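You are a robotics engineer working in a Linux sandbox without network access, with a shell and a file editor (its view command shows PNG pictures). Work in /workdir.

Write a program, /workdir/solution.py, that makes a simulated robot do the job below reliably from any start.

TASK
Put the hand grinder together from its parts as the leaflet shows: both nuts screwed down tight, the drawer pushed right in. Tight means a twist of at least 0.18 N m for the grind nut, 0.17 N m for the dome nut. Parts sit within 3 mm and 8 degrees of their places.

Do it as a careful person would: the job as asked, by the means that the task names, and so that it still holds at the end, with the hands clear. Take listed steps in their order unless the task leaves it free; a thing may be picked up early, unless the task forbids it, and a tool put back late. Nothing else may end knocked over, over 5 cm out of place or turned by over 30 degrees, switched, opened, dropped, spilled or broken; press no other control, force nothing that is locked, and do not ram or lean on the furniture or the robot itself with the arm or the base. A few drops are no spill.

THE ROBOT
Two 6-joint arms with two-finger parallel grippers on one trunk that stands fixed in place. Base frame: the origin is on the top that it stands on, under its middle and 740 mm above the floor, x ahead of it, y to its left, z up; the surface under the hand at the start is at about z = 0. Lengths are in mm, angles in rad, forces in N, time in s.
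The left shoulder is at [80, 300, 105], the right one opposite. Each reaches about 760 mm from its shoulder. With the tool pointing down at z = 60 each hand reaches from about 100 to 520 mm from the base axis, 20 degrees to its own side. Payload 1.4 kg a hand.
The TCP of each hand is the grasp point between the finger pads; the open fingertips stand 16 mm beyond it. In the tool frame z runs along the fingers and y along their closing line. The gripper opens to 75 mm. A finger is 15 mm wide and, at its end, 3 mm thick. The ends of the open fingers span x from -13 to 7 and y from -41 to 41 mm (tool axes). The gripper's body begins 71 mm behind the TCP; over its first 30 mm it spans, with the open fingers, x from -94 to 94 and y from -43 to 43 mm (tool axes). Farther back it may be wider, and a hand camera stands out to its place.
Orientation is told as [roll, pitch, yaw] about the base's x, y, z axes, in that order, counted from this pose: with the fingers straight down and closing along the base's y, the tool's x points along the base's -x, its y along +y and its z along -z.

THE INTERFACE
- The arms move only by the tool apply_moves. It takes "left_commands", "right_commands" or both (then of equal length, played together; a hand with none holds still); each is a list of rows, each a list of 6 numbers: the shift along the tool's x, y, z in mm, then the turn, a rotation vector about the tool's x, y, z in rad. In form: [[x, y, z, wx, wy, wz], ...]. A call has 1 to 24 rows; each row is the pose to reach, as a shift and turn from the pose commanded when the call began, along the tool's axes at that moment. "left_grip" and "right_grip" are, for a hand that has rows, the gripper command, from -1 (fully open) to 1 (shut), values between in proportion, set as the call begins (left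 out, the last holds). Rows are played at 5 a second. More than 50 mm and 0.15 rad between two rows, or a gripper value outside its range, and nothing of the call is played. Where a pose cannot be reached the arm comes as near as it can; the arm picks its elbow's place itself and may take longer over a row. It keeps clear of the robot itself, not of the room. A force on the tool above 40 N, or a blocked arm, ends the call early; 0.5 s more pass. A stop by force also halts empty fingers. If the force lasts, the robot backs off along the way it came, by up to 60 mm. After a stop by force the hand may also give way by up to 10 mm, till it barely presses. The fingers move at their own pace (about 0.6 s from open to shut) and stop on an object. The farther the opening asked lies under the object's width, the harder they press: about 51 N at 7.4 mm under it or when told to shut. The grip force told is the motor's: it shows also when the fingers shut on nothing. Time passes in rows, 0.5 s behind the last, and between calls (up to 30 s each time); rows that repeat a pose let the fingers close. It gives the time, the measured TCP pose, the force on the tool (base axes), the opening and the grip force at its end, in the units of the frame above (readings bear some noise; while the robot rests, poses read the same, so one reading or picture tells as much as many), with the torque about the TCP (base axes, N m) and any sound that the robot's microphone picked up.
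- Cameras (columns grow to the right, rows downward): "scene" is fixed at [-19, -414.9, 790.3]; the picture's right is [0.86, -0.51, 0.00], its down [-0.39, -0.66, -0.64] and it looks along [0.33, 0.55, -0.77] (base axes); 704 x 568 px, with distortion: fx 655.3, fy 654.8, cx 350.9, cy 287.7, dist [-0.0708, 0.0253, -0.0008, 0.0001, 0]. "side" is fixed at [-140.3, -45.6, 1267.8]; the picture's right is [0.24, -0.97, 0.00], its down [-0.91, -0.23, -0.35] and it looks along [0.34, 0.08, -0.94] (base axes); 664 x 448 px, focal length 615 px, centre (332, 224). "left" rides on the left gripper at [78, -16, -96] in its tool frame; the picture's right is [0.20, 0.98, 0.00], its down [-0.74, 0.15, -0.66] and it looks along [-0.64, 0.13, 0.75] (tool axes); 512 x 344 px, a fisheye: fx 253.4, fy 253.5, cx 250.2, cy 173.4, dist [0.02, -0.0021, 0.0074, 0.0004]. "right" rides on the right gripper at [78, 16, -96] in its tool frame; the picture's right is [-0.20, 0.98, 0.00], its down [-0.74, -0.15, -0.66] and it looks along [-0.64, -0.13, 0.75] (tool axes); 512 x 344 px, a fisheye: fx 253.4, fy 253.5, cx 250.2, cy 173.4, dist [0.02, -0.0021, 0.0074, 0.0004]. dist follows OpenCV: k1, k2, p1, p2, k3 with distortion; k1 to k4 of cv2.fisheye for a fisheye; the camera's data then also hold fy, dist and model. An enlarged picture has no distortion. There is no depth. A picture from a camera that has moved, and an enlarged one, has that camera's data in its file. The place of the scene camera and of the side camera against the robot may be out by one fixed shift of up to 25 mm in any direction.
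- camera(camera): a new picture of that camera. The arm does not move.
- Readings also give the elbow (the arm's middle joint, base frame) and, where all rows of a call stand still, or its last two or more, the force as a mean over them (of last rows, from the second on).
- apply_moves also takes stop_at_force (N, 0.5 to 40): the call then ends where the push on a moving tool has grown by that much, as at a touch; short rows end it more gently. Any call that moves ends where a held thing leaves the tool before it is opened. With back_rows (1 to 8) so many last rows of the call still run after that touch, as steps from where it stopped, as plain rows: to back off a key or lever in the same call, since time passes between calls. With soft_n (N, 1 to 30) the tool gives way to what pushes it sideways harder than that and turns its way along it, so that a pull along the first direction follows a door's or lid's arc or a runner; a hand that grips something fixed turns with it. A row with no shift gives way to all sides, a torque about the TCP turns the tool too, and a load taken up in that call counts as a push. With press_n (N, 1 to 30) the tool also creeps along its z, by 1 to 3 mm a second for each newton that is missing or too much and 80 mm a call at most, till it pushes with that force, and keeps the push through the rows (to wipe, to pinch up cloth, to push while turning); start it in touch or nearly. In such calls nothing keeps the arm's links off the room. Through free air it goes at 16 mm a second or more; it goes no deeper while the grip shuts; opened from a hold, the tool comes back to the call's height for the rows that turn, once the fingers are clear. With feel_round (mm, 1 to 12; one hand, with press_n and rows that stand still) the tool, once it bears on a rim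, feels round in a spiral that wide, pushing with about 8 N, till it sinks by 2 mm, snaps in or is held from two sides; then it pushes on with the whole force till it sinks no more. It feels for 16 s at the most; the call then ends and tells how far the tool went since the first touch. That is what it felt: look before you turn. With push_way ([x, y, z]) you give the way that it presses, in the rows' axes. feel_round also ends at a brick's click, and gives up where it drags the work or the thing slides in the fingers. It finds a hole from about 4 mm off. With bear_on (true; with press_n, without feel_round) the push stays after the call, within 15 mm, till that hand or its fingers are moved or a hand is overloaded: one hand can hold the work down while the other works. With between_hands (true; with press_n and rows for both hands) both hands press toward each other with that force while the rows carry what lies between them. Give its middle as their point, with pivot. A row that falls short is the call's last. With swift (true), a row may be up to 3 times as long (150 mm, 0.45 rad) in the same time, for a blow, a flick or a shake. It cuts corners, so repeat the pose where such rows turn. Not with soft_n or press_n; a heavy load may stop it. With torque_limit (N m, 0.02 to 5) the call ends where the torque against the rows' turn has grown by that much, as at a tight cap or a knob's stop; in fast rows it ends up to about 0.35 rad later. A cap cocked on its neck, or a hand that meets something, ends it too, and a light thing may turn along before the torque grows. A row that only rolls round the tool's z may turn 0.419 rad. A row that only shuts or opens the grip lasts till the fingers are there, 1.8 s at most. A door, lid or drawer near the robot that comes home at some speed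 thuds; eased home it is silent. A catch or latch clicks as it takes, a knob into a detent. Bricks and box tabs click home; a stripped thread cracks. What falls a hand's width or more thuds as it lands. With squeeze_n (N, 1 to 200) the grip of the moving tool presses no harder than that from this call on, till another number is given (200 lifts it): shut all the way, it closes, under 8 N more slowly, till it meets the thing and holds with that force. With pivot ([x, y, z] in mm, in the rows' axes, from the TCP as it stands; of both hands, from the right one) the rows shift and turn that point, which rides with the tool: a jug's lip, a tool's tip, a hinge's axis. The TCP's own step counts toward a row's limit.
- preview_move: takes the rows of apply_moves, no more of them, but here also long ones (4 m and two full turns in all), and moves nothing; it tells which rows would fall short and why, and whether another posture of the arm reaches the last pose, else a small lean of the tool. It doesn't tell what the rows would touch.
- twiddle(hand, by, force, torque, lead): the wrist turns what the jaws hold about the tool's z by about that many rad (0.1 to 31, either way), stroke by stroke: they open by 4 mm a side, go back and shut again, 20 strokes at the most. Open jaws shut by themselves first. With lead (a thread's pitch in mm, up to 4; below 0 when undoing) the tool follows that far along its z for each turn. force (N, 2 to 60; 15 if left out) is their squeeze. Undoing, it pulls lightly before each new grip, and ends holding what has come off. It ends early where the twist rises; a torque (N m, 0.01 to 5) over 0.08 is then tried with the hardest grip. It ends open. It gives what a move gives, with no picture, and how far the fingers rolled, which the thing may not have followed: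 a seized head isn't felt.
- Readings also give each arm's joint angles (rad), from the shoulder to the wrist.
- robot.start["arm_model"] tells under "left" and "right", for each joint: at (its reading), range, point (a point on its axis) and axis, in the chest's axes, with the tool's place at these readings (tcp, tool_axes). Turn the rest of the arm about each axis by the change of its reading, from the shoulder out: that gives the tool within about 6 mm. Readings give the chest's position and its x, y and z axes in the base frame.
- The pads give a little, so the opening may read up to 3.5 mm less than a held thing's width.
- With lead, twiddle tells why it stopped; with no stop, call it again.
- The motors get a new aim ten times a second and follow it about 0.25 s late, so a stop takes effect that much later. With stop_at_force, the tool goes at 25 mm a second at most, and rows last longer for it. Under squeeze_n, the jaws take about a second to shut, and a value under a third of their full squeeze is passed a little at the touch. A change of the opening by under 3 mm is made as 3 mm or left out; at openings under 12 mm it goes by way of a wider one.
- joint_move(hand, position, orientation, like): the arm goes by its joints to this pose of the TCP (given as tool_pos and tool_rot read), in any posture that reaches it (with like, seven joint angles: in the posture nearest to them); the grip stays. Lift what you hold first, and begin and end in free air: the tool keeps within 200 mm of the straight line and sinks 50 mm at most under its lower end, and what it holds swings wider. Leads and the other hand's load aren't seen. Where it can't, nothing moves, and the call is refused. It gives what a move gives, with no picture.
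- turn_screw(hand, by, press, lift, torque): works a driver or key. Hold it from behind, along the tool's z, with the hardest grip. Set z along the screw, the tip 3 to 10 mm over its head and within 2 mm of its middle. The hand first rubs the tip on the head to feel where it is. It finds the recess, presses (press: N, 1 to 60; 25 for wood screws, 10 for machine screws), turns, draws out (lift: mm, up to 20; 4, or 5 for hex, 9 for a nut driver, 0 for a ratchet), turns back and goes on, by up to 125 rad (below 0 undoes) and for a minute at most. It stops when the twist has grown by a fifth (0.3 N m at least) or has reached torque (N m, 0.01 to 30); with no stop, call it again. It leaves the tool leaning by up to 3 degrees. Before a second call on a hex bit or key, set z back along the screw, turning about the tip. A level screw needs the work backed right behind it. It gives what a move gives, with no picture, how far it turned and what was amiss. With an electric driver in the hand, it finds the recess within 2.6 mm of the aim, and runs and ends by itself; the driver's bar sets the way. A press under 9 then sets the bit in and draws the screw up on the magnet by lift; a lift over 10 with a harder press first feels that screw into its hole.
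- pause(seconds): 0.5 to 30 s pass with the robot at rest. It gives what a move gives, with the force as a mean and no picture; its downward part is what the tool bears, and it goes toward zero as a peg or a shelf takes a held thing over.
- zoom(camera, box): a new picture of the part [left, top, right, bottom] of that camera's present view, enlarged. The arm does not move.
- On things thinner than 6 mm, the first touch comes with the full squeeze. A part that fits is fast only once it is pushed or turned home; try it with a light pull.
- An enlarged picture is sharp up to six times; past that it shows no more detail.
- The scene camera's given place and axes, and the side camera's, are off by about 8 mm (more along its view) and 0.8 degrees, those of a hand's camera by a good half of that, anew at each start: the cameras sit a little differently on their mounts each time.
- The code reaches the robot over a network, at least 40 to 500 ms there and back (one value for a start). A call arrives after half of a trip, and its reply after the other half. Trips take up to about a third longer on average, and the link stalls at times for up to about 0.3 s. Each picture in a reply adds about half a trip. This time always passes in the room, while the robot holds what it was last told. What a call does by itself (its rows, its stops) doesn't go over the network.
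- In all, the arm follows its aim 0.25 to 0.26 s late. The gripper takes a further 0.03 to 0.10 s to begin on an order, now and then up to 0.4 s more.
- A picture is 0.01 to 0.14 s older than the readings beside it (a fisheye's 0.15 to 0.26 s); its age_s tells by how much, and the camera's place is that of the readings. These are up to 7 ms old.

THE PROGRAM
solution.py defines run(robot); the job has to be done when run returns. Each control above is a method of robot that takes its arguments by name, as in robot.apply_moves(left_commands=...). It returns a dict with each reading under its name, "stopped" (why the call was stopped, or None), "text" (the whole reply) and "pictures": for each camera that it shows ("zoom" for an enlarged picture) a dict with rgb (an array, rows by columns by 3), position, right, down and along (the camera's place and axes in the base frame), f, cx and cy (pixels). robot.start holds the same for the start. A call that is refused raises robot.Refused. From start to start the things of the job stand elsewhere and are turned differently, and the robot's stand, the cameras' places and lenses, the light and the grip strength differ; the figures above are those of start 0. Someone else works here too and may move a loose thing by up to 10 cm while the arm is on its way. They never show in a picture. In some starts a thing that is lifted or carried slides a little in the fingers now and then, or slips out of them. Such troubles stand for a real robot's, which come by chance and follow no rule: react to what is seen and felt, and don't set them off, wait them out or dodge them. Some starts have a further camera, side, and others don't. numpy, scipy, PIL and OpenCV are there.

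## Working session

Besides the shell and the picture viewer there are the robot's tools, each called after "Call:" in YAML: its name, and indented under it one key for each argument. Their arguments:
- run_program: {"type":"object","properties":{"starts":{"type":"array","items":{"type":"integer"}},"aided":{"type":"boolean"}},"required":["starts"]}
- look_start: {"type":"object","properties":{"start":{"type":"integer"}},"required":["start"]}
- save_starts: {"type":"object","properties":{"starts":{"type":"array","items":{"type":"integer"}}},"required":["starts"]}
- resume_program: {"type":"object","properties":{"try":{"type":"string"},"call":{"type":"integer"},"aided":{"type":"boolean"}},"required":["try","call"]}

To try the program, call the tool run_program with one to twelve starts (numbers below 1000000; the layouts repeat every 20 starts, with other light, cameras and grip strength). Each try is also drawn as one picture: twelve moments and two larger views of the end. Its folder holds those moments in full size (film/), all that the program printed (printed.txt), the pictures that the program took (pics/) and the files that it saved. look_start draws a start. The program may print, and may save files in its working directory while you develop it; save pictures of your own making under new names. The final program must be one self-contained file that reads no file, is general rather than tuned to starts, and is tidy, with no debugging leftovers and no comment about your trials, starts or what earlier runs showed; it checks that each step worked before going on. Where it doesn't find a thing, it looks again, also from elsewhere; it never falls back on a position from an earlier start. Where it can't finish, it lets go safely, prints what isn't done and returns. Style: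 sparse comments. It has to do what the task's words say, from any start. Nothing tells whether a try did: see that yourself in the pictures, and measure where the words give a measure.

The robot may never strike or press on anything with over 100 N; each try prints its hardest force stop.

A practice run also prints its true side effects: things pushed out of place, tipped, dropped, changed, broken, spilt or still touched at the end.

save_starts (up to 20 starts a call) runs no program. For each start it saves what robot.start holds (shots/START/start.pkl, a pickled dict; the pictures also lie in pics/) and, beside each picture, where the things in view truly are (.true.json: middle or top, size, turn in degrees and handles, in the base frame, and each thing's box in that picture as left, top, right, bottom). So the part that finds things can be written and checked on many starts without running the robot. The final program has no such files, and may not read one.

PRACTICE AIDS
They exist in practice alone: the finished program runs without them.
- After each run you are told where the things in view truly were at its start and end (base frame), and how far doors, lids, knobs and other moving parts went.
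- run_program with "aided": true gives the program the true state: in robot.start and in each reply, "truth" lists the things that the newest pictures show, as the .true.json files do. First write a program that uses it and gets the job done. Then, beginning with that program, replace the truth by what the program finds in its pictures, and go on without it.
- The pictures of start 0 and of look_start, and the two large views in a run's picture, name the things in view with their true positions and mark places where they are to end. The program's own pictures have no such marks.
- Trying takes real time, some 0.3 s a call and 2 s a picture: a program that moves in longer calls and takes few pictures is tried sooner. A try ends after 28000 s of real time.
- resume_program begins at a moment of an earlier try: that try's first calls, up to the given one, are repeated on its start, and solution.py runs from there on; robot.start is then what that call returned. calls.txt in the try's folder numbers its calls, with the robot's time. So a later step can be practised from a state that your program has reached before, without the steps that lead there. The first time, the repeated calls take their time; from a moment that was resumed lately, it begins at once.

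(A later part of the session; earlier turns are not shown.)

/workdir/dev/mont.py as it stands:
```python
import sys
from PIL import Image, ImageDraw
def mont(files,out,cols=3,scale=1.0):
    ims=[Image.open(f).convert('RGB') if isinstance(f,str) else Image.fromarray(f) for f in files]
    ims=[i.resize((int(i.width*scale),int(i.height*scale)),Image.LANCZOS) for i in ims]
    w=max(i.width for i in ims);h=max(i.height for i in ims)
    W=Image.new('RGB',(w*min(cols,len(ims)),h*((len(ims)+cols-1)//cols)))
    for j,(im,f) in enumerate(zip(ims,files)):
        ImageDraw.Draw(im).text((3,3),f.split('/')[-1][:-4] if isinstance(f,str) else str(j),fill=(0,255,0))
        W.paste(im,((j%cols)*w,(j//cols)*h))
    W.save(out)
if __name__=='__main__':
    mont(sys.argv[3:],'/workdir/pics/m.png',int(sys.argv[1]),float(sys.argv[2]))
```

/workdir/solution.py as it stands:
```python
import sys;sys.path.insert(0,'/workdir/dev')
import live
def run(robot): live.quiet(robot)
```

```bash
cd /workdir && for s in 039_start63 039_start67 039_start53 039_start59 037_start41 037_start51; do echo == $s; dev/lg $s 11 | grep -E '^(grip|in hand|peck|lowered|seat|pushed)'; done
```

```text
== 039_start63
grip drawer left 1.53 0.22 1.53 phi 40.0 tilt 39.97 58.2
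in hand left 0.65 0.35 [4.15 0.1 8.66] 0.97
peck [0. 0.] 79.4 [78.69 1.49 0. -0.]
lowered [47.88 0.78 0.01 0.01]
seat drawer right [0.71 0.67] [47. 2.29 3.89 0.99] 1.89
seat drawer left [0.55 0.71] [48.63 4.11 4.55 0.55] 0.62
pushed [0.96 0.83 -5.02 0.04 -0. 0.02] [3.0, 1.0, -1.3]
seat drawer right [0.74 0.] [0. 4.13 4.56 0.55] 3.41
seat drawer left [0.57 0.67] [-0.05 0.19 0.35 0.32] 1.91
seat drawer scene [0.84 0.7] [0.79 0.2 0.46 0.11] 0.68
== 039_start67
grip drawer left 0.94 0.03 0.94 phi 40.0 tilt 39.93 58.2
in hand left 0.7 0.03 [6.92 0.06 11.77] 0.99
peck [0. 0.] 79.4 [79.41 2.93 0. -0.]
lowered [46.59 0.95 0.01 0.]
seat drawer right [0.55 0.67] [47.34 2. 4.05 0.17] 1.61
seat drawer left [0.59 0.76] [47.37 2.86 4.14 0.04] 0.57
pushed [-0.02 1.77 -6.08 0.02 0.03 -0.01] [-4.6, 2.1, 0.2]
seat drawer right [0.63 0.65] [0.96 1.32 0.83 -0.11] 1.67
seat drawer left [0.54 0.76] [0.99 0.72 0.23 0.04] 0.58
== 039_start53
grip drawer left 4.0 0.15 inf phi 30.0 tilt 30.05 58.2
in hand left 0.72 0.39 [5.32 0.22 10.51] 0.3
in hand left 0.64 0.04 [5.18 -0.01 10.49] 0.68
grip drawer right 1.11 0.19 1.11 phi 40.0 tilt 40.04 58.2
in hand right 0.6 0.58 [5.28 -0.4 11.26] 1.32
peck [0. 0.] 79.4 [81.9 2.88 0. -0.01]
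lowered [46.57 1.28 0. 0.01]
seat drawer left [0.7 0.65] [49.68 2.35 4.68 -0.22] 1.59
seat drawer right [0.69 0.66] [50.39 3.75 4.49 -0.18] 0.45
pushed [-1.94 0.59 -6.34 -0.03 0.02 -0.] [-2.7, -3.9, 0.3]
seat drawer left [0.69 0.7] [1.18 1.96 1. -0.06] 1.61
seat drawer right [0.52 0.73] [0.4 1.31 0.72 -0.01] 0.57
== 039_start59
grip drawer left 2.0 1.14 2.0 phi 50.0 tilt 49.94 58.2
in hand left 0.76 3.1 [4.79 -0.18 9.5] 0.8
peck [0. 0.] 79.4 [79.14 2.22 0. -0.01]
lowered [47.17 1.89 0.01 -0.]
seat drawer right [0.67 0.59] [47.52 2.4 3.17 0.58] 1.76
seat drawer left [0.56 0.73] [48.06 3.48 4.22 0.5] 0.5
pushed [-2.18 -0.3 -5.33 0.03 0.02 0.02] [-1.5, 2.7, -0.6]
seat drawer right [0.66 0.] [-0. 3.48 4.22 0.5] 3.49
seat drawer left [0.56 0.71] [0.44 1.07 0.98 -0.07] 1.89
seat drawer scene [0.71 0.6] [0.9 1.26 0.39 -0.3] 0.82
== 037_start41
grip drawer right 5.94 0.42 inf phi 10.0 tilt 10.01 58.2
in hand right 0.55 3.07 [0.86 0.13 17.61] 2.56
in hand right 0.55 7.37 [0.86 0.24 17.67] 0.89
grip drawer right 2.9 1.67 2.9 phi 50.0 tilt 49.97 58.2
in hand right 0.64 0.09 [6.82 0.4 10.51] 1.43
peck [0. -1.5] 79.4 [88.31 1.75 0.01 -0.02]
peck [0. -1.5] 79.4 [77.79 1.72 0. 0.]
lowered [49.65 1.8 0.01 -0.]
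seat drawer left [0.73 0.61] [47.88 2.29 5.12 0.] 1.51
seat drawer right [0.62 0.65] [48.8 2.88 4.38 -0.11] 0.46
pushed [3.17 -2.65 -4.93 -0.03 -0.01 -0.02] [-0.6, -2.5, -0.8]
seat drawer left [0.74 0.66] [1.56 1.03 0.87 -0.48] 1.6
seat drawer right [0.48 0.74] [1.02 0.97 1.02 -0.6] 0.52
== 037_start51
grip drawer left 2.02 1.16 2.02 phi 50.0 tilt 49.98 58.2
in hand left 0.62 1.44 [6.82 0.4 9.72] 1.73
peck [0. -1.5] 79.4 [79.7 2.91 0.01 0.]
lowered [46.66 1.61 0.01 0.]
seat drawer right [0.66 0.73] [47.41 2.46 5.04 -1.26] 1.53
seat drawer left [0.57 0.73] [47.56 3.05 4.84 -1.27] 0.57
pushed [-0.48 1.63 -5.3 0.01 0.04 -0.02] [-3.9, 1.3, -1.4]
seat drawer right [0.71 0.5] [0.72 0.93 0.85 0.49] 1.53
seat drawer left [0.5 0.74] [0.71 0.61 0.2 0.01] 0.61
```

```bash
cd /workdir && d=runs/039_start48; python3 dev/mont.py 3 .8 $d/pics/{512,513,514,519,525,526}_zoom.png
```

```text
(no output)
```

View /workdir/pics/m.png

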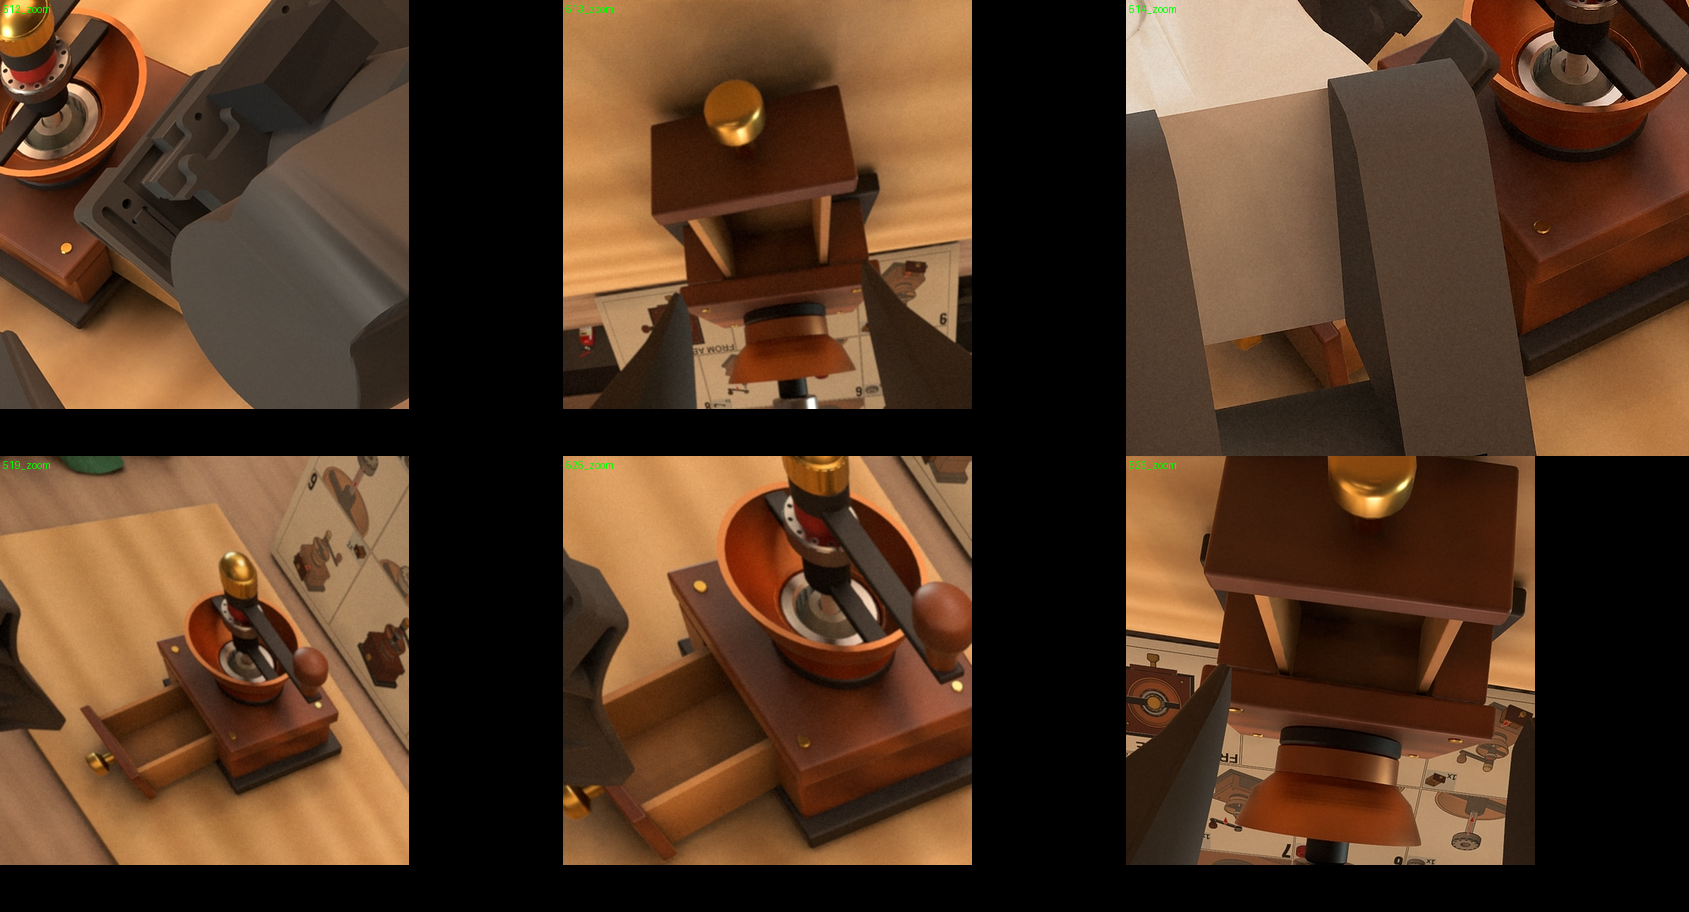

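```bash
cd /workdir && ls runs | tr '\n' ' '; echo; for d in runs/03[3-8]*; do if grep -q -E "^(turned|stroke|swung|lifted|turn )" $d/log.txt 2>/dev/null; then n=$(dev/lg ${d#runs/} 0 1 | wc -l); [ $n -gt 4 ] && echo $d $n; fi; done; cat dev/live.py; ls dev
```

```text
001_start0 003_start0 004_start5 005_start5 006_start5 007_start5 008_start5 009_start5 010_start5 011_start5 012_start5 013_start5 014_start5 015_start5 016_start5 017_start5 018_start5 019_start5 020_start5 021_start5 022_start5 023_start5 024_start5 025_start5 026_start5 027_start5 028_start5 029_start5 030_start5 030_start7 031_start20 031_start21 031_start22 031_start23 032_start24 032_start25 032_start26 032_start27 032_start28 032_start29 032_start30 032_start31 033_start32 033_start33 033_start34 033_start35 033_start36 033_start39 034_start5 035_start5 036_start5 037_start37 037_start38 037_start40 037_start41 037_start43 037_start44 037_start46 037_start47 037_start48 037_start50 037_start51 038_start5 039_start48 039_start53 039_start57 039_start58 039_start59 039_start60 039_start63 039_start64 039_start66 039_start67 039_start69 039_start70 
runs/037_start40 16
runs/037_start46 81
runs/037_start50 26
# dev wrapper: traces, checkpoints after each step, resume from a checkpoint
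import os;os.environ['OMP_NUM_THREADS']=os.environ['OPENBLAS_NUM_THREADS']='1'
from aided import *
import job,core,traceback
cv2.setNumThreads(1)
class Count:
    def __init__(s,r,n=0): s.r=r;s.n=n;s.start=r.start;s.Refused=r.Refused
    def __getattr__(s,k):
        def f(**a): s.n+=1;return getattr(s.r,k)(**a)
        return f
def run(robot,resume=None,stop=None):
    R=Count(robot);ims=[];os.makedirs('tr',exist_ok=True);sheet=[0]
    def flush():
        if ims: mont(ims,'tr/%02d.jpg'%sheet[0],8);sheet[0]+=1;ims.clear()
    def hook(c,n,view,shape,T,score):
        ims.append(label(draw(view,[(shape,T)],170),'%d %s %s %.2f'%(R.n,c[:2],n[:5],score)))
        if len(ims)==32: flush()
    core.TRACES[:]=[hook]
    if resume:
        J,R.n,k0=pickle.load(open(resume,'rb'));J.world.robot=R;J.world.shapes.update({n:Shape(p) for n,p in PIECES.items()})
        steps=list(J.steps());J.steps=lambda:steps[k0:];J.survey.begin=lambda:True
    else: J=job.Job(R);k0=0
    k=[k0];retry=J.retry
    def again(step,*a,**kw):
        if step.__name__ in('begin','<lambda>'): return retry(step,*a,**kw)
        saved={x:J.__dict__.pop(x) for x in('retry','steps') if x in J.__dict__};J.survey.__dict__.pop('begin',0);J.world.robot=None
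        ov,J.survey.overviews=J.survey.overviews,{};L=J.world.lenses;J.world.lenses={c:{**p,'rgb':np.zeros(p['rgb'].shape[:2]+(0,))} for c,p in L.items()};sh,J.world.shapes=J.world.shapes,{}
        J.world.reply={x:v for x,v in J.world.reply.items() if x!='pictures'}
        pickle.dump((J,R.n,k[0]),open('ck%d.pkl'%k[0],'wb'));J.__dict__.update(saved);J.world.robot=R;J.survey.overviews=ov;J.world.lenses=L;J.world.shapes=sh
        print('#### step',k[0],step.__name__,a,'call',R.n,'cpu',round(time.process_time()),flush=True)
        if k[0]==stop: raise KeyboardInterrupt
        k[0]+=1;return retry(step,*a,**kw)
    J.retry=again
    try: J.run()
    except KeyboardInterrupt: pass
    finally: flush()
def quiet(robot,*a,**k):
    with open('log.txt','w') as f,contextlib.redirect_stdout(f):
        try: run(robot,*a,**k)
        except Exception: traceback.print_exc(file=f)
    L=open('log.txt').read().split('\n');print('\n'.join(list(dict.fromkeys(l[:70] for l in L if l.startswith(('Trying','Stopped','Trace'))))[:5]+[l[:70] for l in L[-2:] if not l.startswith('Stopped')]))
__pycache__
aid.py
aided.py
arm.py
c0.py
c1.py
c1_5.txt
c2.py
cam5.pkl
cam7.pkl
d1.py
d2.py
dims.py
dims2.py
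e1.py
ed.py
ex.py
f1.py
f2.py
fit1.pkl
h1.py
k0.py
k1.py
kin.py
lg
live.py
models.py
mont.py
plot.py
pv.py
pv2.py
r1.py
rp.py
s1.pkl
s1.py
s10.pkl
s11.pkl
s2.pkl
s2.py
s3.pkl
s4.pkl
s4_0.pkl
s4_1.pkl
s4_10.pkl
s4_11.pkl
s4_2.pkl
s4_3.pkl
s4_4.pkl
s4_5.pkl
s4_6.pkl
s4_7.pkl
s4_8.pkl
s4_9.pkl
s5.pkl
s6.pkl
s7.pkl
s8.pkl
s8_0.pkl
s8_1.pkl
s8_10.pkl
s8_11.pkl
s8_12.pkl
s8_13.pkl
s8_14.pkl
s8_15.pkl
s8_16.pkl
s8_17.pkl
s8_18.pkl
s8_19.pkl
s8_2.pkl
s8_20.pkl
s8_21.pkl
s8_22.pkl
s8_23.pkl
s8_24.pkl
s8_25.pkl
s8_3.pkl
s8_4.pkl
s8_5.pkl
s8_6.pkl
s8_7.pkl
s8_8.pkl
s8_9.pkl
s9.pkl
sm.py
stub
t0.py
t1.py
t2.py
t3.py
t4.py
t5.py
t6.py
t7.py
t8.py
v0.py
v1.py
vis.py
```

```bash
cd /workdir && dev/lg 037_start40 0 1 | grep -v ^body | cut -c1-120; dev/lg 037_start46 0 1 | grep -v -E '^(body|turn costs)' | head -12; for r in 027 028 029; do echo == $r; cat runs/${r}_start5/solution.py | cut -c1-220; tail -14 runs/${r}_start5/printed.txt | cut -c1-200; done
```

```text
#### step 0 turn_body () call 27 cpu 83
turn costs [inf inf 3.52 inf 2. inf 2.04 inf 1.98 inf 1.9 inf 1.83 inf 2.15 3.19 2.48 2.86 2.72 2.82 2.66 2.76 2.59 2.69
arc left 0.3 [-0.19 -1.29]
shaft width 7.3
lift [0. 0. 3. 0. 0. 0.] [0.26 -0.17 -1.55 0.13 0.25 -0.19] [-0.3, -0.6, 0.2]
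lift [0.12 0.49 2.55 -0.88 -0.7 0.22] [0.27 -0.17 7.43 0.13 0.25 -0.19] [-2.5, 1.5, -3.5]
lift [-0.31 -0. 2.27 -1.03 -0.8 0.28] [0.39 0.32 15.98 -0.74 -0.45 0.03] [-0.2, -1.3, -3.8]
lift [-0.3 -0.02 2.05 -0.96 -0.66 0.37] [0.08 0.32 24.25 -1.78 -1.25 0.31] [-1.2, -1.8, -8.4]
lift [-0.4 -0.43 1.81 -0.7 -0.48 0.06] [-0.21 0.3 32.29 -2.73 -1.92 0.68] [1.0, -1.6, -9.3]
lift [-0.72 -0.52 1.31 -0.66 -0.59 -0.02] [-0.61 -0.13 40.1 -3.43 -2.4 0.74] [0.3, 0.0, -11.7]
turned [-5.77 1.68 2.93 0.49 2.6 0.67] [-0.5, 0.9, -15.3] 7.3
found body side 0.81 [392.43 14.88 92.99] 0.02
found drawer right 0.75 [381.47 -135.98 30.12] 0.07
turn costs [1.58]
Done: the body turned to where it can be worked on
#### step 0 turn_body () call 27 cpu 84
arc left 0.3 [0.32 -1.58]
shaft width 7.4
lift [0. 0. 3. 0. 0. 0.] [1.22 -1.62 -0.82 -0.29 -0.28 0.28] [-1.8, 2.8, 0.0]
lift [-0.58 0.12 2.16 -0.42 -0.58 -0.47] [1.22 -1.62 8.18 -0.29 -0.28 0.28] [-2.4, 2.7, -4.1]
lift [-0.28 0.83 0.66 -0.41 -0.76 -0.49] [0.63 -1.51 16.33 -0.71 -0.86 -0.19] [9.2, -7.8, -0.9]
turned [-1.32 2.75 1.8 1.78 0.91 0.61] [-1.7, -1.3, -3.8] 7.4
found body side 0.79 [388.84 34.85 92.98] 0.05
arc left 0.3 [0.33 -1.67]
shaft width 7.4
lift [0. 0. 3. 0. 0. 0.] [0.9 -2.26 -0.97 -0.18 -0.17 -0.05] [-2.4, 2.8, -0.1]
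lift [-0.4 0.62 1.95 -0.52 -0.75 -0.35] [0.9 -2.26 8.03 -0.18 -0.17 -0.05] [-2.6, 3.1, -4.1]
== 027
import sys; sys.path.insert(0,'/workdir/dev')
from ex import *
def run(robot):
    L,R=arms(robot);L.home();R.home();B=B5;a=L;t=.8;az=azim(a.h,B)
    y=az+.85;G=grasp([*B[:2],75],y,t);U=G.copy();U[:3,3]-=G[:3,2]*60
    a.goj(tool([300,250,220],-.2,.6));a.goj(cmd_of(a.h,up(U,60)),grip=-1);reach(a,U);reach(a,G);print(st(a,'body'))
    for k in range(2):
        a.gol(a.cmd,hold=6,grip=1,squeeze_n=200);a.show('g');zoom_at(robot,'scene',B+[0,0,100],90)
        for j in range(4):
            arc(a,B,75+k*20,y,y-.425,t,step=.08);y-=.425;print(a.err()[0].round(1),a.err()[1].round(1),a.r['left_ft_force'],a.r['left_wrist_torque'],st(a,'body')[1:],tail(a))
        a.gol(cmd_of(a.h,grasp([*B[:2],75],y,t)));a.gol(a.cmd,hold=4,grip=-1);print(st(a,'body'));B=shaft(a)
        if k==0: arc(a,B,77,y,az+.85,t);y=az+.85;reach(a,grasp([*B[:2],75],y,t))
    release(a,75,70)
    arc(a,B,75+k*20,y,y-.425,t,step=.08);y-=.425;print(a.err()[0].round(1),a.err()[1].round(1),a.r['left_ft_force'],a.r['left_wrist_torque'],st(a,'body')[1:],tail(a))
    ~~~^^^^^^^^^^^^^^^^^^^^^^^^^^^^^^^^^
  File "/workdir/dev/ex.py", line 52, in arc
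    return a.play([cmd_of(a.h,grasp([*B[:2],z],y,t,out)) for y in np.linspace(y0,y1,n+1)[1:]],**kw)
           ~~~~~~^^^^^^^^^^^^^^^^^^^^^^^^^^^^^^^^^^^^^^^^^^^^^^^^^^^^^^^^^^^^^^^^^^^^^^^^^^^^^^^^^^
  File "/workdir/dev/arm.py", line 21, in play
    s.r=s.robot.apply_moves(**a,**kw);s.cmd=ch[-1]
        ~~~~~~~~~~~~~~~~~~~^^^^^^^^^^
           ~~~~~~~~~~~~^^
Refused: row 1 steps farther than a row can; nothing moved
== 028
import sys; sys.path.insert(0,'/workdir/dev')
from ex import *
def run(robot):
    L,R=arms(robot);L.home();R.home();B=B5;a=L;t=.75;az=azim(a.h,B)
    y=az+.85;G=grasp([*B[:2],105],y,t,out=0);U=G.copy();U[:3,3]-=G[:3,2]*60
    a.goj(tool([300,250,220],-.2,.6));a.goj(cmd_of(a.h,up(U,60)),grip=grip_of(40));reach(a,U);reach(a,G);print(st(a,'body'))
    a.gol(a.cmd,hold=7,grip=1,squeeze_n=200);a.show('g');P0=a.T[:3,3];C0=a.cmd
    for j in range(12):
        e=P0-a.T[:3,3];shift(a,[.7*e[0],.7*e[1],8],hold=1);print(-e.round(1),a.err()[0].round(1),a.err()[1].round(1),a.r['left_ft_force'],st(a,'body')[1:],tail(a))
        if a.T[2,3]>P0[2]+10: break
    zoom_at(robot,'scene',B+[0,0,100],110)
    off=a.cmd[:3,3]-C0[:3,3]
    for j in range(4):
        a.play([up(cmd_of(a.h,grasp([*B[:2],105],yy,t,0)),off) for yy in np.linspace(y,y-.425,6)[1:]]);y-=.425
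        print(a.err()[0].round(1),a.err()[1].round(1),a.r['left_ft_force'],a.r['left_wrist_torque'],st(a,'body')[1:],tail(a))
    a.gol(cmd_of(a.h,grasp([*B[:2],105],y,t,0)),step=4);print(st(a,'body'))
    release(a,40,70);print(st(a,'body'))
[-0. -0. -0.] [-0.8  0.  -6.1] [-0.1 -0.1  0.1] [-1.8, 3.3, -5.7] ([384.0, 21.0, 93.0], -85.0, 0) []
[0.3 0.4 0.2] [ -2.9   0.3 -13.7] [0.3 1.3 0.2] [-0.6, 3.8, -7.2] ([382.0, 21.0, 93.0], -85.0, 0) []
[-2.   0.4  0.6] [ -4.7   0.1 -20.5] [0.3 2.6 0.2] [-1.4, 4.0, -9.2] ([382.0, 21.0, 93.0], -85.0, 0) []
[-2.4 -0.1  1.8] [ -6.7  -0.9 -27.6] [0.6 3.5 0.1] [-0.1, 1.8, -10.7] ([381.0, 20.0, 94.0], -85.0, 1) []
[-2.7 -1.   2.7] [ -8.2  -1.8 -34.4] [0.7 4.4 0.2] [0.8, -0.2, -13.1] ([381.0, 20.0, 94.0], -85.0, 1) []
[-2.3 -1.2  3.9] [-11.1  -2.  -40.8] [ 1.3  6.  -0. ] [0.5, 0.9, -13.9] ([379.0, 21.0, 95.0], -85.0, 2) []
[-3.6 -0.6  5.5] [-16.4  -0.4 -46.4] [ 2.2  7.6 -0.3] [-1.9, 1.8, -14.3] ([376.0, 23.0, 97.0], -86.0, 3) []
[-6.4  1.5  7.9] [-21.8   2.3 -51.7] [ 3.2  9.2 -0.8] [-2.5, 3.4, -19.0] ([374.0, 25.0, 99.0], -86.0, 5) []
[-19.8  12.6 -53.7] [6.4 9.2 0.3] [3.1, -3.6, -13.4] [0.01, -0.03, 0.12] ([378.0, 35.0, 99.0], -105.0, 5) []
[-24.4  18.3 -58.8] [ 8.1 10.   0.5] [-4.7, 3.6, -17.4] [-0.07, -0.02, 0.2] ([374.0, 39.0, 93.0], -116.0, 0) []
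[-24.9  31.2 -54. ] [10.4  9.6  1.9] [-0.5, -0.2, -13.2] [0.31, 0.2, 0.02] ([372.0, 51.0, 97.0], -136.0, 3) []
[-13.2  25.9 -50.5] [10.3  7.   1.3] [-12.3, 5.6, -19.3] [0.31, -0.03, 0.13] ([380.0, 46.0, 101.0], -146.0, 7) []
('body', [376.0, 38.0, 93.0], -140.0, 0)
('body', [376.0, 38.0, 93.0], -140.0, 0)
== 029
import sys; sys.path.insert(0,'/workdir/dev')
from aid import *
import time
def run(robot):
    a=Arm(robot,'left');a.home();log=[];t0=time.time()
    print(list(a.r), a.r.get('pictures',{}).keys())
    a.goj(tool([330,150,190],-.5,.5));print(list(a.r), a.r.get('pictures',{}).keys())
    q0=ik('left',a.cmd)
    for d in np.r_[np.arange(0,.05,.004),np.arange(.05,-.05,-.004),np.arange(-.05,.001,.004)]:
        q=q0+d*np.array([1,1,-1,1,1,1]);a.play([fk('left',q)]);log.append((q,ik('left',a.T),read_q(a.r,'left'),a.r['t'],a.r['left_ft_force']))
    for k in range(4):
        a.play([a.cmd]*3);log.append((q,ik('left',a.T),read_q(a.r,'left'),a.r['t'],a.r['left_ft_force']))
    print('real',time.time()-t0)
    rng=np.random.default_rng(0);big=[]
    for k in range(40):
        T=tool([rng.uniform(270,430),rng.uniform(60,300),rng.uniform(200,260)],rng.uniform(-1.2,.2),rng.uniform(.4,.8))
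        if margin('left',T)<.08: continue
        q1=ik('left',a.cmd);a.goj(T);r1=ik('left',a.T);a.play([T]*2);big.append((q1,ik('left',T),r1,ik('left',a.T)))
    pickle.dump((log,big),open('hyst.pkl','wb'))
    rows=[]
    for T in [tool([260,300,z],0,.6) for z in (200,150,100,60)]+[tool([150,60,100],-1.2,.3),tool([60,20,100],-1.5,.3),tool([300,100,100],-.5,.3),tool([390,-270,150],-1,.9)]:
        D=inv(a.cmd)@T;rows.append([float(x) for x in list(D[:3,3])+list(rotvec(D[:3,:3]))])
    r=robot.preview_move(left_commands=rows);print(list(r));print(r['text'])
    r=robot.zoom(camera='scene',box=[100,100,300,300]);P=r['pictures']['zoom'];print({k:(v.shape if k=='rgb' else v) for k,v in P.items()})
['stopped', 'text', 't', 'left_tool_pos', 'left_tool_rot', 'left_ft_force', 'left_wrist_torque', 'left_width', 'left_grip_force', 'left_joint angles', 'left_elbow', 'right_tool_pos', 'right_tool_rot',
['stopped', 'text', 't', 'left_tool_pos', 'left_tool_rot', 'left_ft_force', 'left_wrist_torque', 'left_width', 'left_grip_force', 'left_joint angles', 'left_elbow', 'right_tool_pos', 'right_tool_rot',
real 35.942880630493164
['stopped', 'text', 'left hand would fall short', 'pictures']
left hand would fall short: row 3, 4, 5, 6, 7, 8 (row 3: the arm would meet the robot's body; short by 4.0 mm and 0.0 rad; no clear posture reaches the last pose from here; it does with the tool turne
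{'position': array([869.6,  84.3, 658.7]), 'right': array([-0.125,  0.992,  0.   ]), 'down': array([ 0.659,  0.083, -0.747]), 'along': array([-0.742, -0.094, -0.664]), 'f': 1801.5, 'cx': 780.5, 'cy': 
```

```bash
cd /workdir && for s in 039_start63 039_start67 039_start53 039_start59 039_start48 037_start41 037_start51; do echo == $s; dev/lg $s 5 | grep -E '^(stroke [0-9]+ (True|False False)|seat (grind|dome)|####.*screw)' | sed 's/ miss.*//' | cut -c1-90 | grep -v -E '^seat' ; done; cat src/vision.py | sed -n 1,200p
```

```text
== 039_start63
#### step 5 screw ('grind nut',) call 181 cpu 204
stroke 14 False False 0.44 turned 2.15 w 28.4 27.8 tq -0.05 -0.12
stroke 15 True False 0.01 turned 0.31 w 28.8 27.6 tq -0.01 -0.03
stroke 16 True False 0.0 turned 0.03 w 28.8 28.8 tq -0.01 0.0
#### step 10 screw ('dome nut',) call 363 cpu 234
stroke 16 True False 0.09 turned 0.3 w 21.6 21.4 tq 0.01 0.0
stroke 17 True False 0.03 turned 0.28 w 22.6 21.2 tq 0.03 -0.02
== 039_start67
#### step 5 screw ('grind nut',) call 156 cpu 82
stroke 16 False False 0.34 turned 1.19 w 28.9 27.8 tq 0.0 -0.05
stroke 17 True False 0.1 turned 0.06 w 27.8 27.8 tq 0.01 0.08
stroke 18 True False 0.18 turned 0.02 w 27.6 27.6 tq -0.09 -0.01
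#### step 10 screw ('dome nut',) call 370 cpu 117
stroke 19 True False 0.15 turned 0.47 w 22.9 22.9 tq 0.0 -0.06
stroke 20 True False 0.06 turned 0.12 w 22.1 21.3 tq -0.01 0.0
== 039_start53
#### step 5 screw ('grind nut',) call 157 cpu 81
stroke 14 False False 1.02 turned 2.22 w 28.4 27.8 tq -0.05 -0.03
stroke 15 True False 0.58 turned 0.05 w 28.8 28.8 tq -0.02 0.0
stroke 16 True False 0.57 turned 0.02 w 28.7 28.7 tq -0.06 -0.04
#### step 10 screw ('dome nut',) call 348 cpu 111
stroke 16 True False 0.0 turned 0.44 w 22.0 21.8 tq -0.01 0.12
stroke 17 True False 0.0 turned 0.32 w 22.8 21.4 tq -0.02 -0.04
== 039_start59
#### step 5 screw ('grind nut',) call 156 cpu 83
stroke 14 True False 0.04 turned 0.33 w 28.5 27.7 tq -0.06 -0.14
stroke 15 True False 0.0 turned 0.02 w 28.9 28.9 tq -0.06 -0.02
#### step 10 screw ('dome nut',) call 306 cpu 104
stroke 16 False False 0.42 turned 0.33 w 22.0 21.7 tq 0.03 0.01
stroke 17 True False 0.35 turned 0.33 w 22.8 21.3 tq 0.01 -0.03
stroke 18 True False 0.46 turned 0.33 w 22.8 21.3 tq -0.03 -0.05
== 039_start48
#### step 5 screw ('grind nut',) call 153 cpu 81
stroke 15 True True 0.0 turned 0.79 w 28.5 28.1 tq -0.01 0.19
stroke 17 True False 0.0 turned 0.4 w 27.7 27.7 tq -0.05 -0.04
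stroke 18 True False -0.14 turned 0.06 w 28.5 28.5 tq 0.05 -0.05
#### step 10 screw ('dome nut',) call 339 cpu 112
stroke 17 True True 0.03 turned 0.79 w 22.4 22.4 tq -0.02 0.06
stroke 18 False False -0.13 turned 1.79 w 22.8 21.7 tq -0.04 -0.06
stroke 19 True False -0.13 turned 0.28 w 22.4 21.3 tq -0.01 -0.07
stroke 20 True False -0.13 turned 0.28 w 22.8 21.3 tq 0.01 -0.01
== 037_start41
#### step 5 screw ('grind nut',) call 234 cpu 155
stroke 13 True True 0.27 turned 0.78 w 28.3 28.3 tq 0.06 0.13
stroke 15 True True 0.0 turned 0.79 w 28.1 27.9 tq 0.06 0.04
stroke 17 True False 0.0 turned 0.16 w 28.1 27.9 tq 0.0 0.06
stroke 18 True False -0.22 turned 0.08 w 27.9 27.6 tq -0.07 -0.06
#### step 10 screw ('dome nut',) call 415 cpu 193
stroke 16 True True 0.3 turned 0.79 w 22.4 22.2 tq 0.0 0.04
stroke 17 False False 0.14 turned 1.03 w 22.2 21.9 tq -0.03 -0.12
stroke 18 True False -0.12 turned 0.26 w 22.6 21.3 tq -0.12 -0.04
stroke 19 True False -0.12 turned 0.26 w 22.6 21.3 tq -0.03 -0.03
== 037_start51
#### step 5 screw ('grind nut',) call 237 cpu 152
stroke 14 True True 0.25 turned 0.79 w 28.6 28.6 tq -0.05 0.09
stroke 16 True True 0.0 turned 0.79 w 28.3 28.1 tq 0.0 0.05
stroke 17 False False 0.0 turned 1.89 w 29.1 27.9 tq 0.0 -0.03
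stroke 18 True False -0.47 turned 0.08 w 27.6 27.4 tq -0.08 -0.02
stroke 19 True False -0.47 turned 0.07 w 28.0 27.6 tq -0.07 -0.06
#### step 10 screw ('dome nut',) call 430 cpu 267
stroke 17 True True 0.14 turned 0.79 w 21.8 21.4 tq 0.0 0.03
stroke 19 True True -0.06 turned 0.79 w 23.0 23.0 tq -0.02 0.1
stroke 20 False False -0.06 turned 0.73 w 23.1 23.1 tq 0.01 -0.02
stroke 21 True False -0.06 turned 0.07 w 23.0 23.0 tq 0.0 -0.05
stroke 22 True False -0.06 turned 0.03 w 23.0 23.0 tq 0.02 -0.04
from shapes import *

# ---------------------------------------------------------------- matching shapes to pictures

FAINT = .03


def camera_pose(picture):
    u, _, vt = np.linalg.svd(np.array([picture["right"], picture["down"], picture["along"]], float).T)
    T = shift(picture["position"])
    T[:3, :3] = u @ vt
    return T


def to_pixels(picture, c):
    """Points in a camera's axes to pixels of its picture."""
    k = picture.get("dist")
    if picture.get("model") == "fisheye":
        t = np.arctan2(norm(c[..., :2]), c[..., 2])
        xy = unit(c[..., :2]) * (t * (1 + k[0] * t**2 + k[1] * t**4 + k[2] * t**6 + k[3] * t**8))[..., None]
    else:
        xy = c[..., :2] / np.maximum(c[..., 2:], 1e-3)
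        if k is not None:
            x, y = np.clip(xy[..., 0], -1.2, 1.2), np.clip(xy[..., 1], -1.2, 1.2)
            r2 = x * x + y * y
            g = 1 + k[0] * r2 + k[1] * r2**2 + k[4] * r2**3
            xy = np.stack([x * g + 2 * k[2] * x * y + k[3] * (r2 + 2 * x * x), y * g + k[2] * (r2 + 2 * y * y) + 2 * k[3] * x * y], -1)
    return xy * [picture["f"], picture.get("fy", picture["f"])] + [picture["cx"], picture["cy"]]


def resample(picture, rays):
    """The picture's colours along a grid of rays, and where it has them."""
    uv = (to_pixels(picture, rays) - .5).astype(np.float32)
    rgb = picture["rgb"]
    valid = (uv > 2).all(-1) & (uv < np.array(rgb.shape[1::-1]) - 3).all(-1) & (rays[..., 2] > 0)
    coarse = np.median(norm(np.diff(uv, axis=1))[valid[:, 1:]]) if valid[:, 1:].any() else 1
    if coarse > 1.2:
        rgb = cv2.GaussianBlur(rgb, (0, 0), .45 * coarse)
    return cv2.remap(rgb, uv[..., 0], uv[..., 1], cv2.INTER_CUBIC, borderMode=cv2.BORDER_REPLICATE), valid


def tones(rgb):
    """Log colours with their hue brought out."""
    tone = np.log(rgb.astype(np.float32) + 20)
    return tone + 1.5 * (tone - tone.mean(2, keepdims=True))


class View:
    """A pinhole cut-out of a picture that shows `reach` mm round a target."""

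    def __init__(self, picture, camera, target, reach, size, screen=None):
        self.eye, self.size, self.screen = camera[:3, 3], size, screen
        z = unit(target - self.eye)
        x = unit(np.cross(z, camera[:3, 1]))
        self.pose = shift(self.eye)
        self.pose[:3, :3] = np.c_[x, np.cross(z, x), z]
        self.back, self.mid = inv(self.pose), (size - 1) / 2
        self.f = size / 2 * max(norm(target - self.eye) / reach, .8)
        self.scale = self.f / norm(target - self.eye)
        g = (np.arange(size) - self.mid) / self.f
        rays = np.dstack([*np.meshgrid(g, g), np.ones((size, size))]) @ self.pose[:3, :3].T @ camera[:3, :3]
        self.rgb, self.valid = resample(picture, rays)
        self.tone = tones(self.rgb)
        self.slopes, self.edge_maps = {}, []

    def project(self, points):
        c = apply(self.back, points)
        return c[..., :2] / np.maximum(c[..., 2:], 1) * self.f + self.mid

    def gradient(self, blur):
        if blur not in self.slopes:
            smooth = cv2.GaussianBlur(self.tone, (0, 0), blur)
            self.slopes[blur] = [cv2.Sobel(smooth, -1, *d, scale=blur / 8) for d in ((1, 0), (0, 1))]
        return self.slopes[blur]

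    def shows(self, uv):
        i = np.round(uv).astype(int)
        inside = ((i >= 0) & (i < self.size)).all(-1)
        i = np.clip(i, 0, self.size - 1)
        return inside & self.valid[i[..., 1], i[..., 0]]

    def samples(self, shape, T, most=600):
        """Points on the shape's visible edges, with their pixels, normals and weights."""
        eye = apply(inv(T), self.eye)
        front = ((eye - shape.start)[:, None] * shape.faces).sum(2) > 0
        rim = front[:, 0] != front[:, 1]
        i = np.flatnonzero(rim | (shape.sharp & front[:, 0]))
        a, b = (self.project(apply(T, p)) for p in (shape.start[i], shape.start[i] + shape.span[i]))
        length = norm(b - a) * (self.shows(a) | self.shows(b))
        total = np.r_[0, np.cumsum(length)]
        spacing = max(3, total[-1] / most)
        along = np.arange(spacing / 2, total[-1], spacing)
        k = np.searchsorted(total, along) - 1
        points = shape.start[i[k]] + shape.span[i[k]] * ((along - total[k]) / length[k])[:, None]
        normal = unit((b - a)[k])[:, ::-1] * [1, -1]
        placed = apply(T, points)
        uv = self.project(placed)
        keep = np.flatnonzero(self.shows(uv) & ~screened(shape.pieces, points, eye))
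        if self.screen:
            aside = normal[keep] @ self.pose[:3, :2].T * norm(placed[keep] - self.eye)[:, None] * 2.5 / self.f
            keep = keep[~self.screen(np.vstack([placed[keep] + aside, placed[keep] - aside]), self.eye).reshape(2, -1).any(0)]
        return points[keep], uv[keep], normal[keep], np.where(rim[i[k[keep]]], 1, .5) * spacing / 3

    def edge_peaks(self, uv, normal, span, blur):
        """Offsets and strengths of the picture's edges along each normal."""
        d = np.arange(-span, span + 1)
        tangent = normal[:, ::-1] * [1, -1]
        at = uv[:, None] + normal[:, None] * d[:, None]
        rows = [(at + tangent[:, None] * k).astype(np.float32) for k in (-2, 0, 2)]
        gx, gy = (np.mean([cv2.remap(g, m[..., 0], m[..., 1], cv2.INTER_LINEAR) for m in rows], 0) for g in self.gradient(blur))
        across, along = (norm(gx * v[:, 0, None, None] + gy * v[:, 1, None, None]) for v in (normal, tangent))
        a, b, c = across[:, :-2], across[:, 1:-1], across[:, 2:]
        peak = (b > a) & (b >= c) & self.shows(at[:, 1:-1])
        offset = d[1:-1] + np.where(peak, (a - c) / (2 * (a - 2 * b + c) - 1e-9), 0)
        e = np.maximum(b - 1.5 * along[:, 1:-1], 0) ** 2
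        return offset, peak * e / (e + FAINT**2)

    def match(self, shape, T, span):
        """Shift a shape across the view, by span mm at most, to where most of its edges are."""
        if not self.edge_maps:
            gx, gy = self.gradient(1.3)
            for a in np.arange(8) * np.pi / 8:
                c, s = np.float32(np.cos(a)), np.float32(np.sin(a))
                e = np.maximum(norm(gx * c + gy * s) - 1.2 * norm(gy * c - gx * s), 0) ** 2
                e = (e / (e + FAINT**2) * self.valid).astype(np.float32)
                self.edge_maps.append(np.pad(e - .6 * cv2.blur(e, (15, 15)), self.size))
        span = min(int(span * self.scale) + 1, self.size // 2)
        _, uv, normal, weight = self.samples(shape, T, 250)
        bins = np.round(heading(normal) * 8 / np.pi).astype(int) % 8
        score = np.zeros((2 * span + 1,) * 2, np.float32)
        for b, (u, v), w in zip(bins, np.round(uv).astype(int) + self.size - span, weight):
            cv2.scaleAdd(self.edge_maps[b][v:v + 2 * span + 1, u:u + 2 * span + 1], float(w), score, score)
        _, best, _, at = cv2.minMaxLoc(score)
        turn = np.cross(Z, np.r_[(np.array(at) - span) / self.f, 0]) * (best > 0)
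        return best / (weight.sum() + 10), nudge(T, self.eye, np.r_[0, 0, 0, self.pose[:3, :3] @ turn])

    def fit(self, shape, T, prior, doubt, spreads=(4, 2, 1.2)):
        """Slide a shape from T onto the edges, held to the prior pose with covariance doubt.

        Gives the share of its edges that were found, the pose, and the information on that pose."""
        stiffness = np.linalg.inv(doubt)
        for spread in spreads:
            points, uv, normal, weight = self.samples(shape, T)
            if weight.sum() < 8:
                return 0., T, np.zeros((6, 6))
            offset, strength = self.edge_peaks(uv, normal, int(2.5 * spread) + 2, 1.6 if spread > 3 else 1.1)
            for sigma in np.geomspace(spread, max(spread / 2, .7), 6):
                centre, p = apply(T, shape.middle), apply(T, points)
                c = apply(self.back, p)
                gap = offset - ((self.project(p) - uv) * normal).sum(1)[:, None]
                share = strength * np.exp(-gap**2 / (2 * sigma**2))
                move = np.c_[normal, -(normal * c[:, :2]).sum(1) / c[:, 2]] * (self.f / c[:, 2:]) @ self.pose[:3, :3].T
                J = np.c_[move, np.cross(p - centre, move)]
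                w = .3 * weight / (share.sum(1) + .15) / sigma**2
                information = J.T @ (J * (w * share.sum(1))[:, None])
                pull = J.T @ (w * (share * gap).sum(1)) - stiffness @ step_between(prior, T, shape.middle)
                T = nudge(T, centre, 1.2 * np.linalg.solve(information + stiffness, pull))
        return weight @ (strength * np.exp(-gap**2 / 2)).max(1) / (weight.sum() + 5), T, information
```

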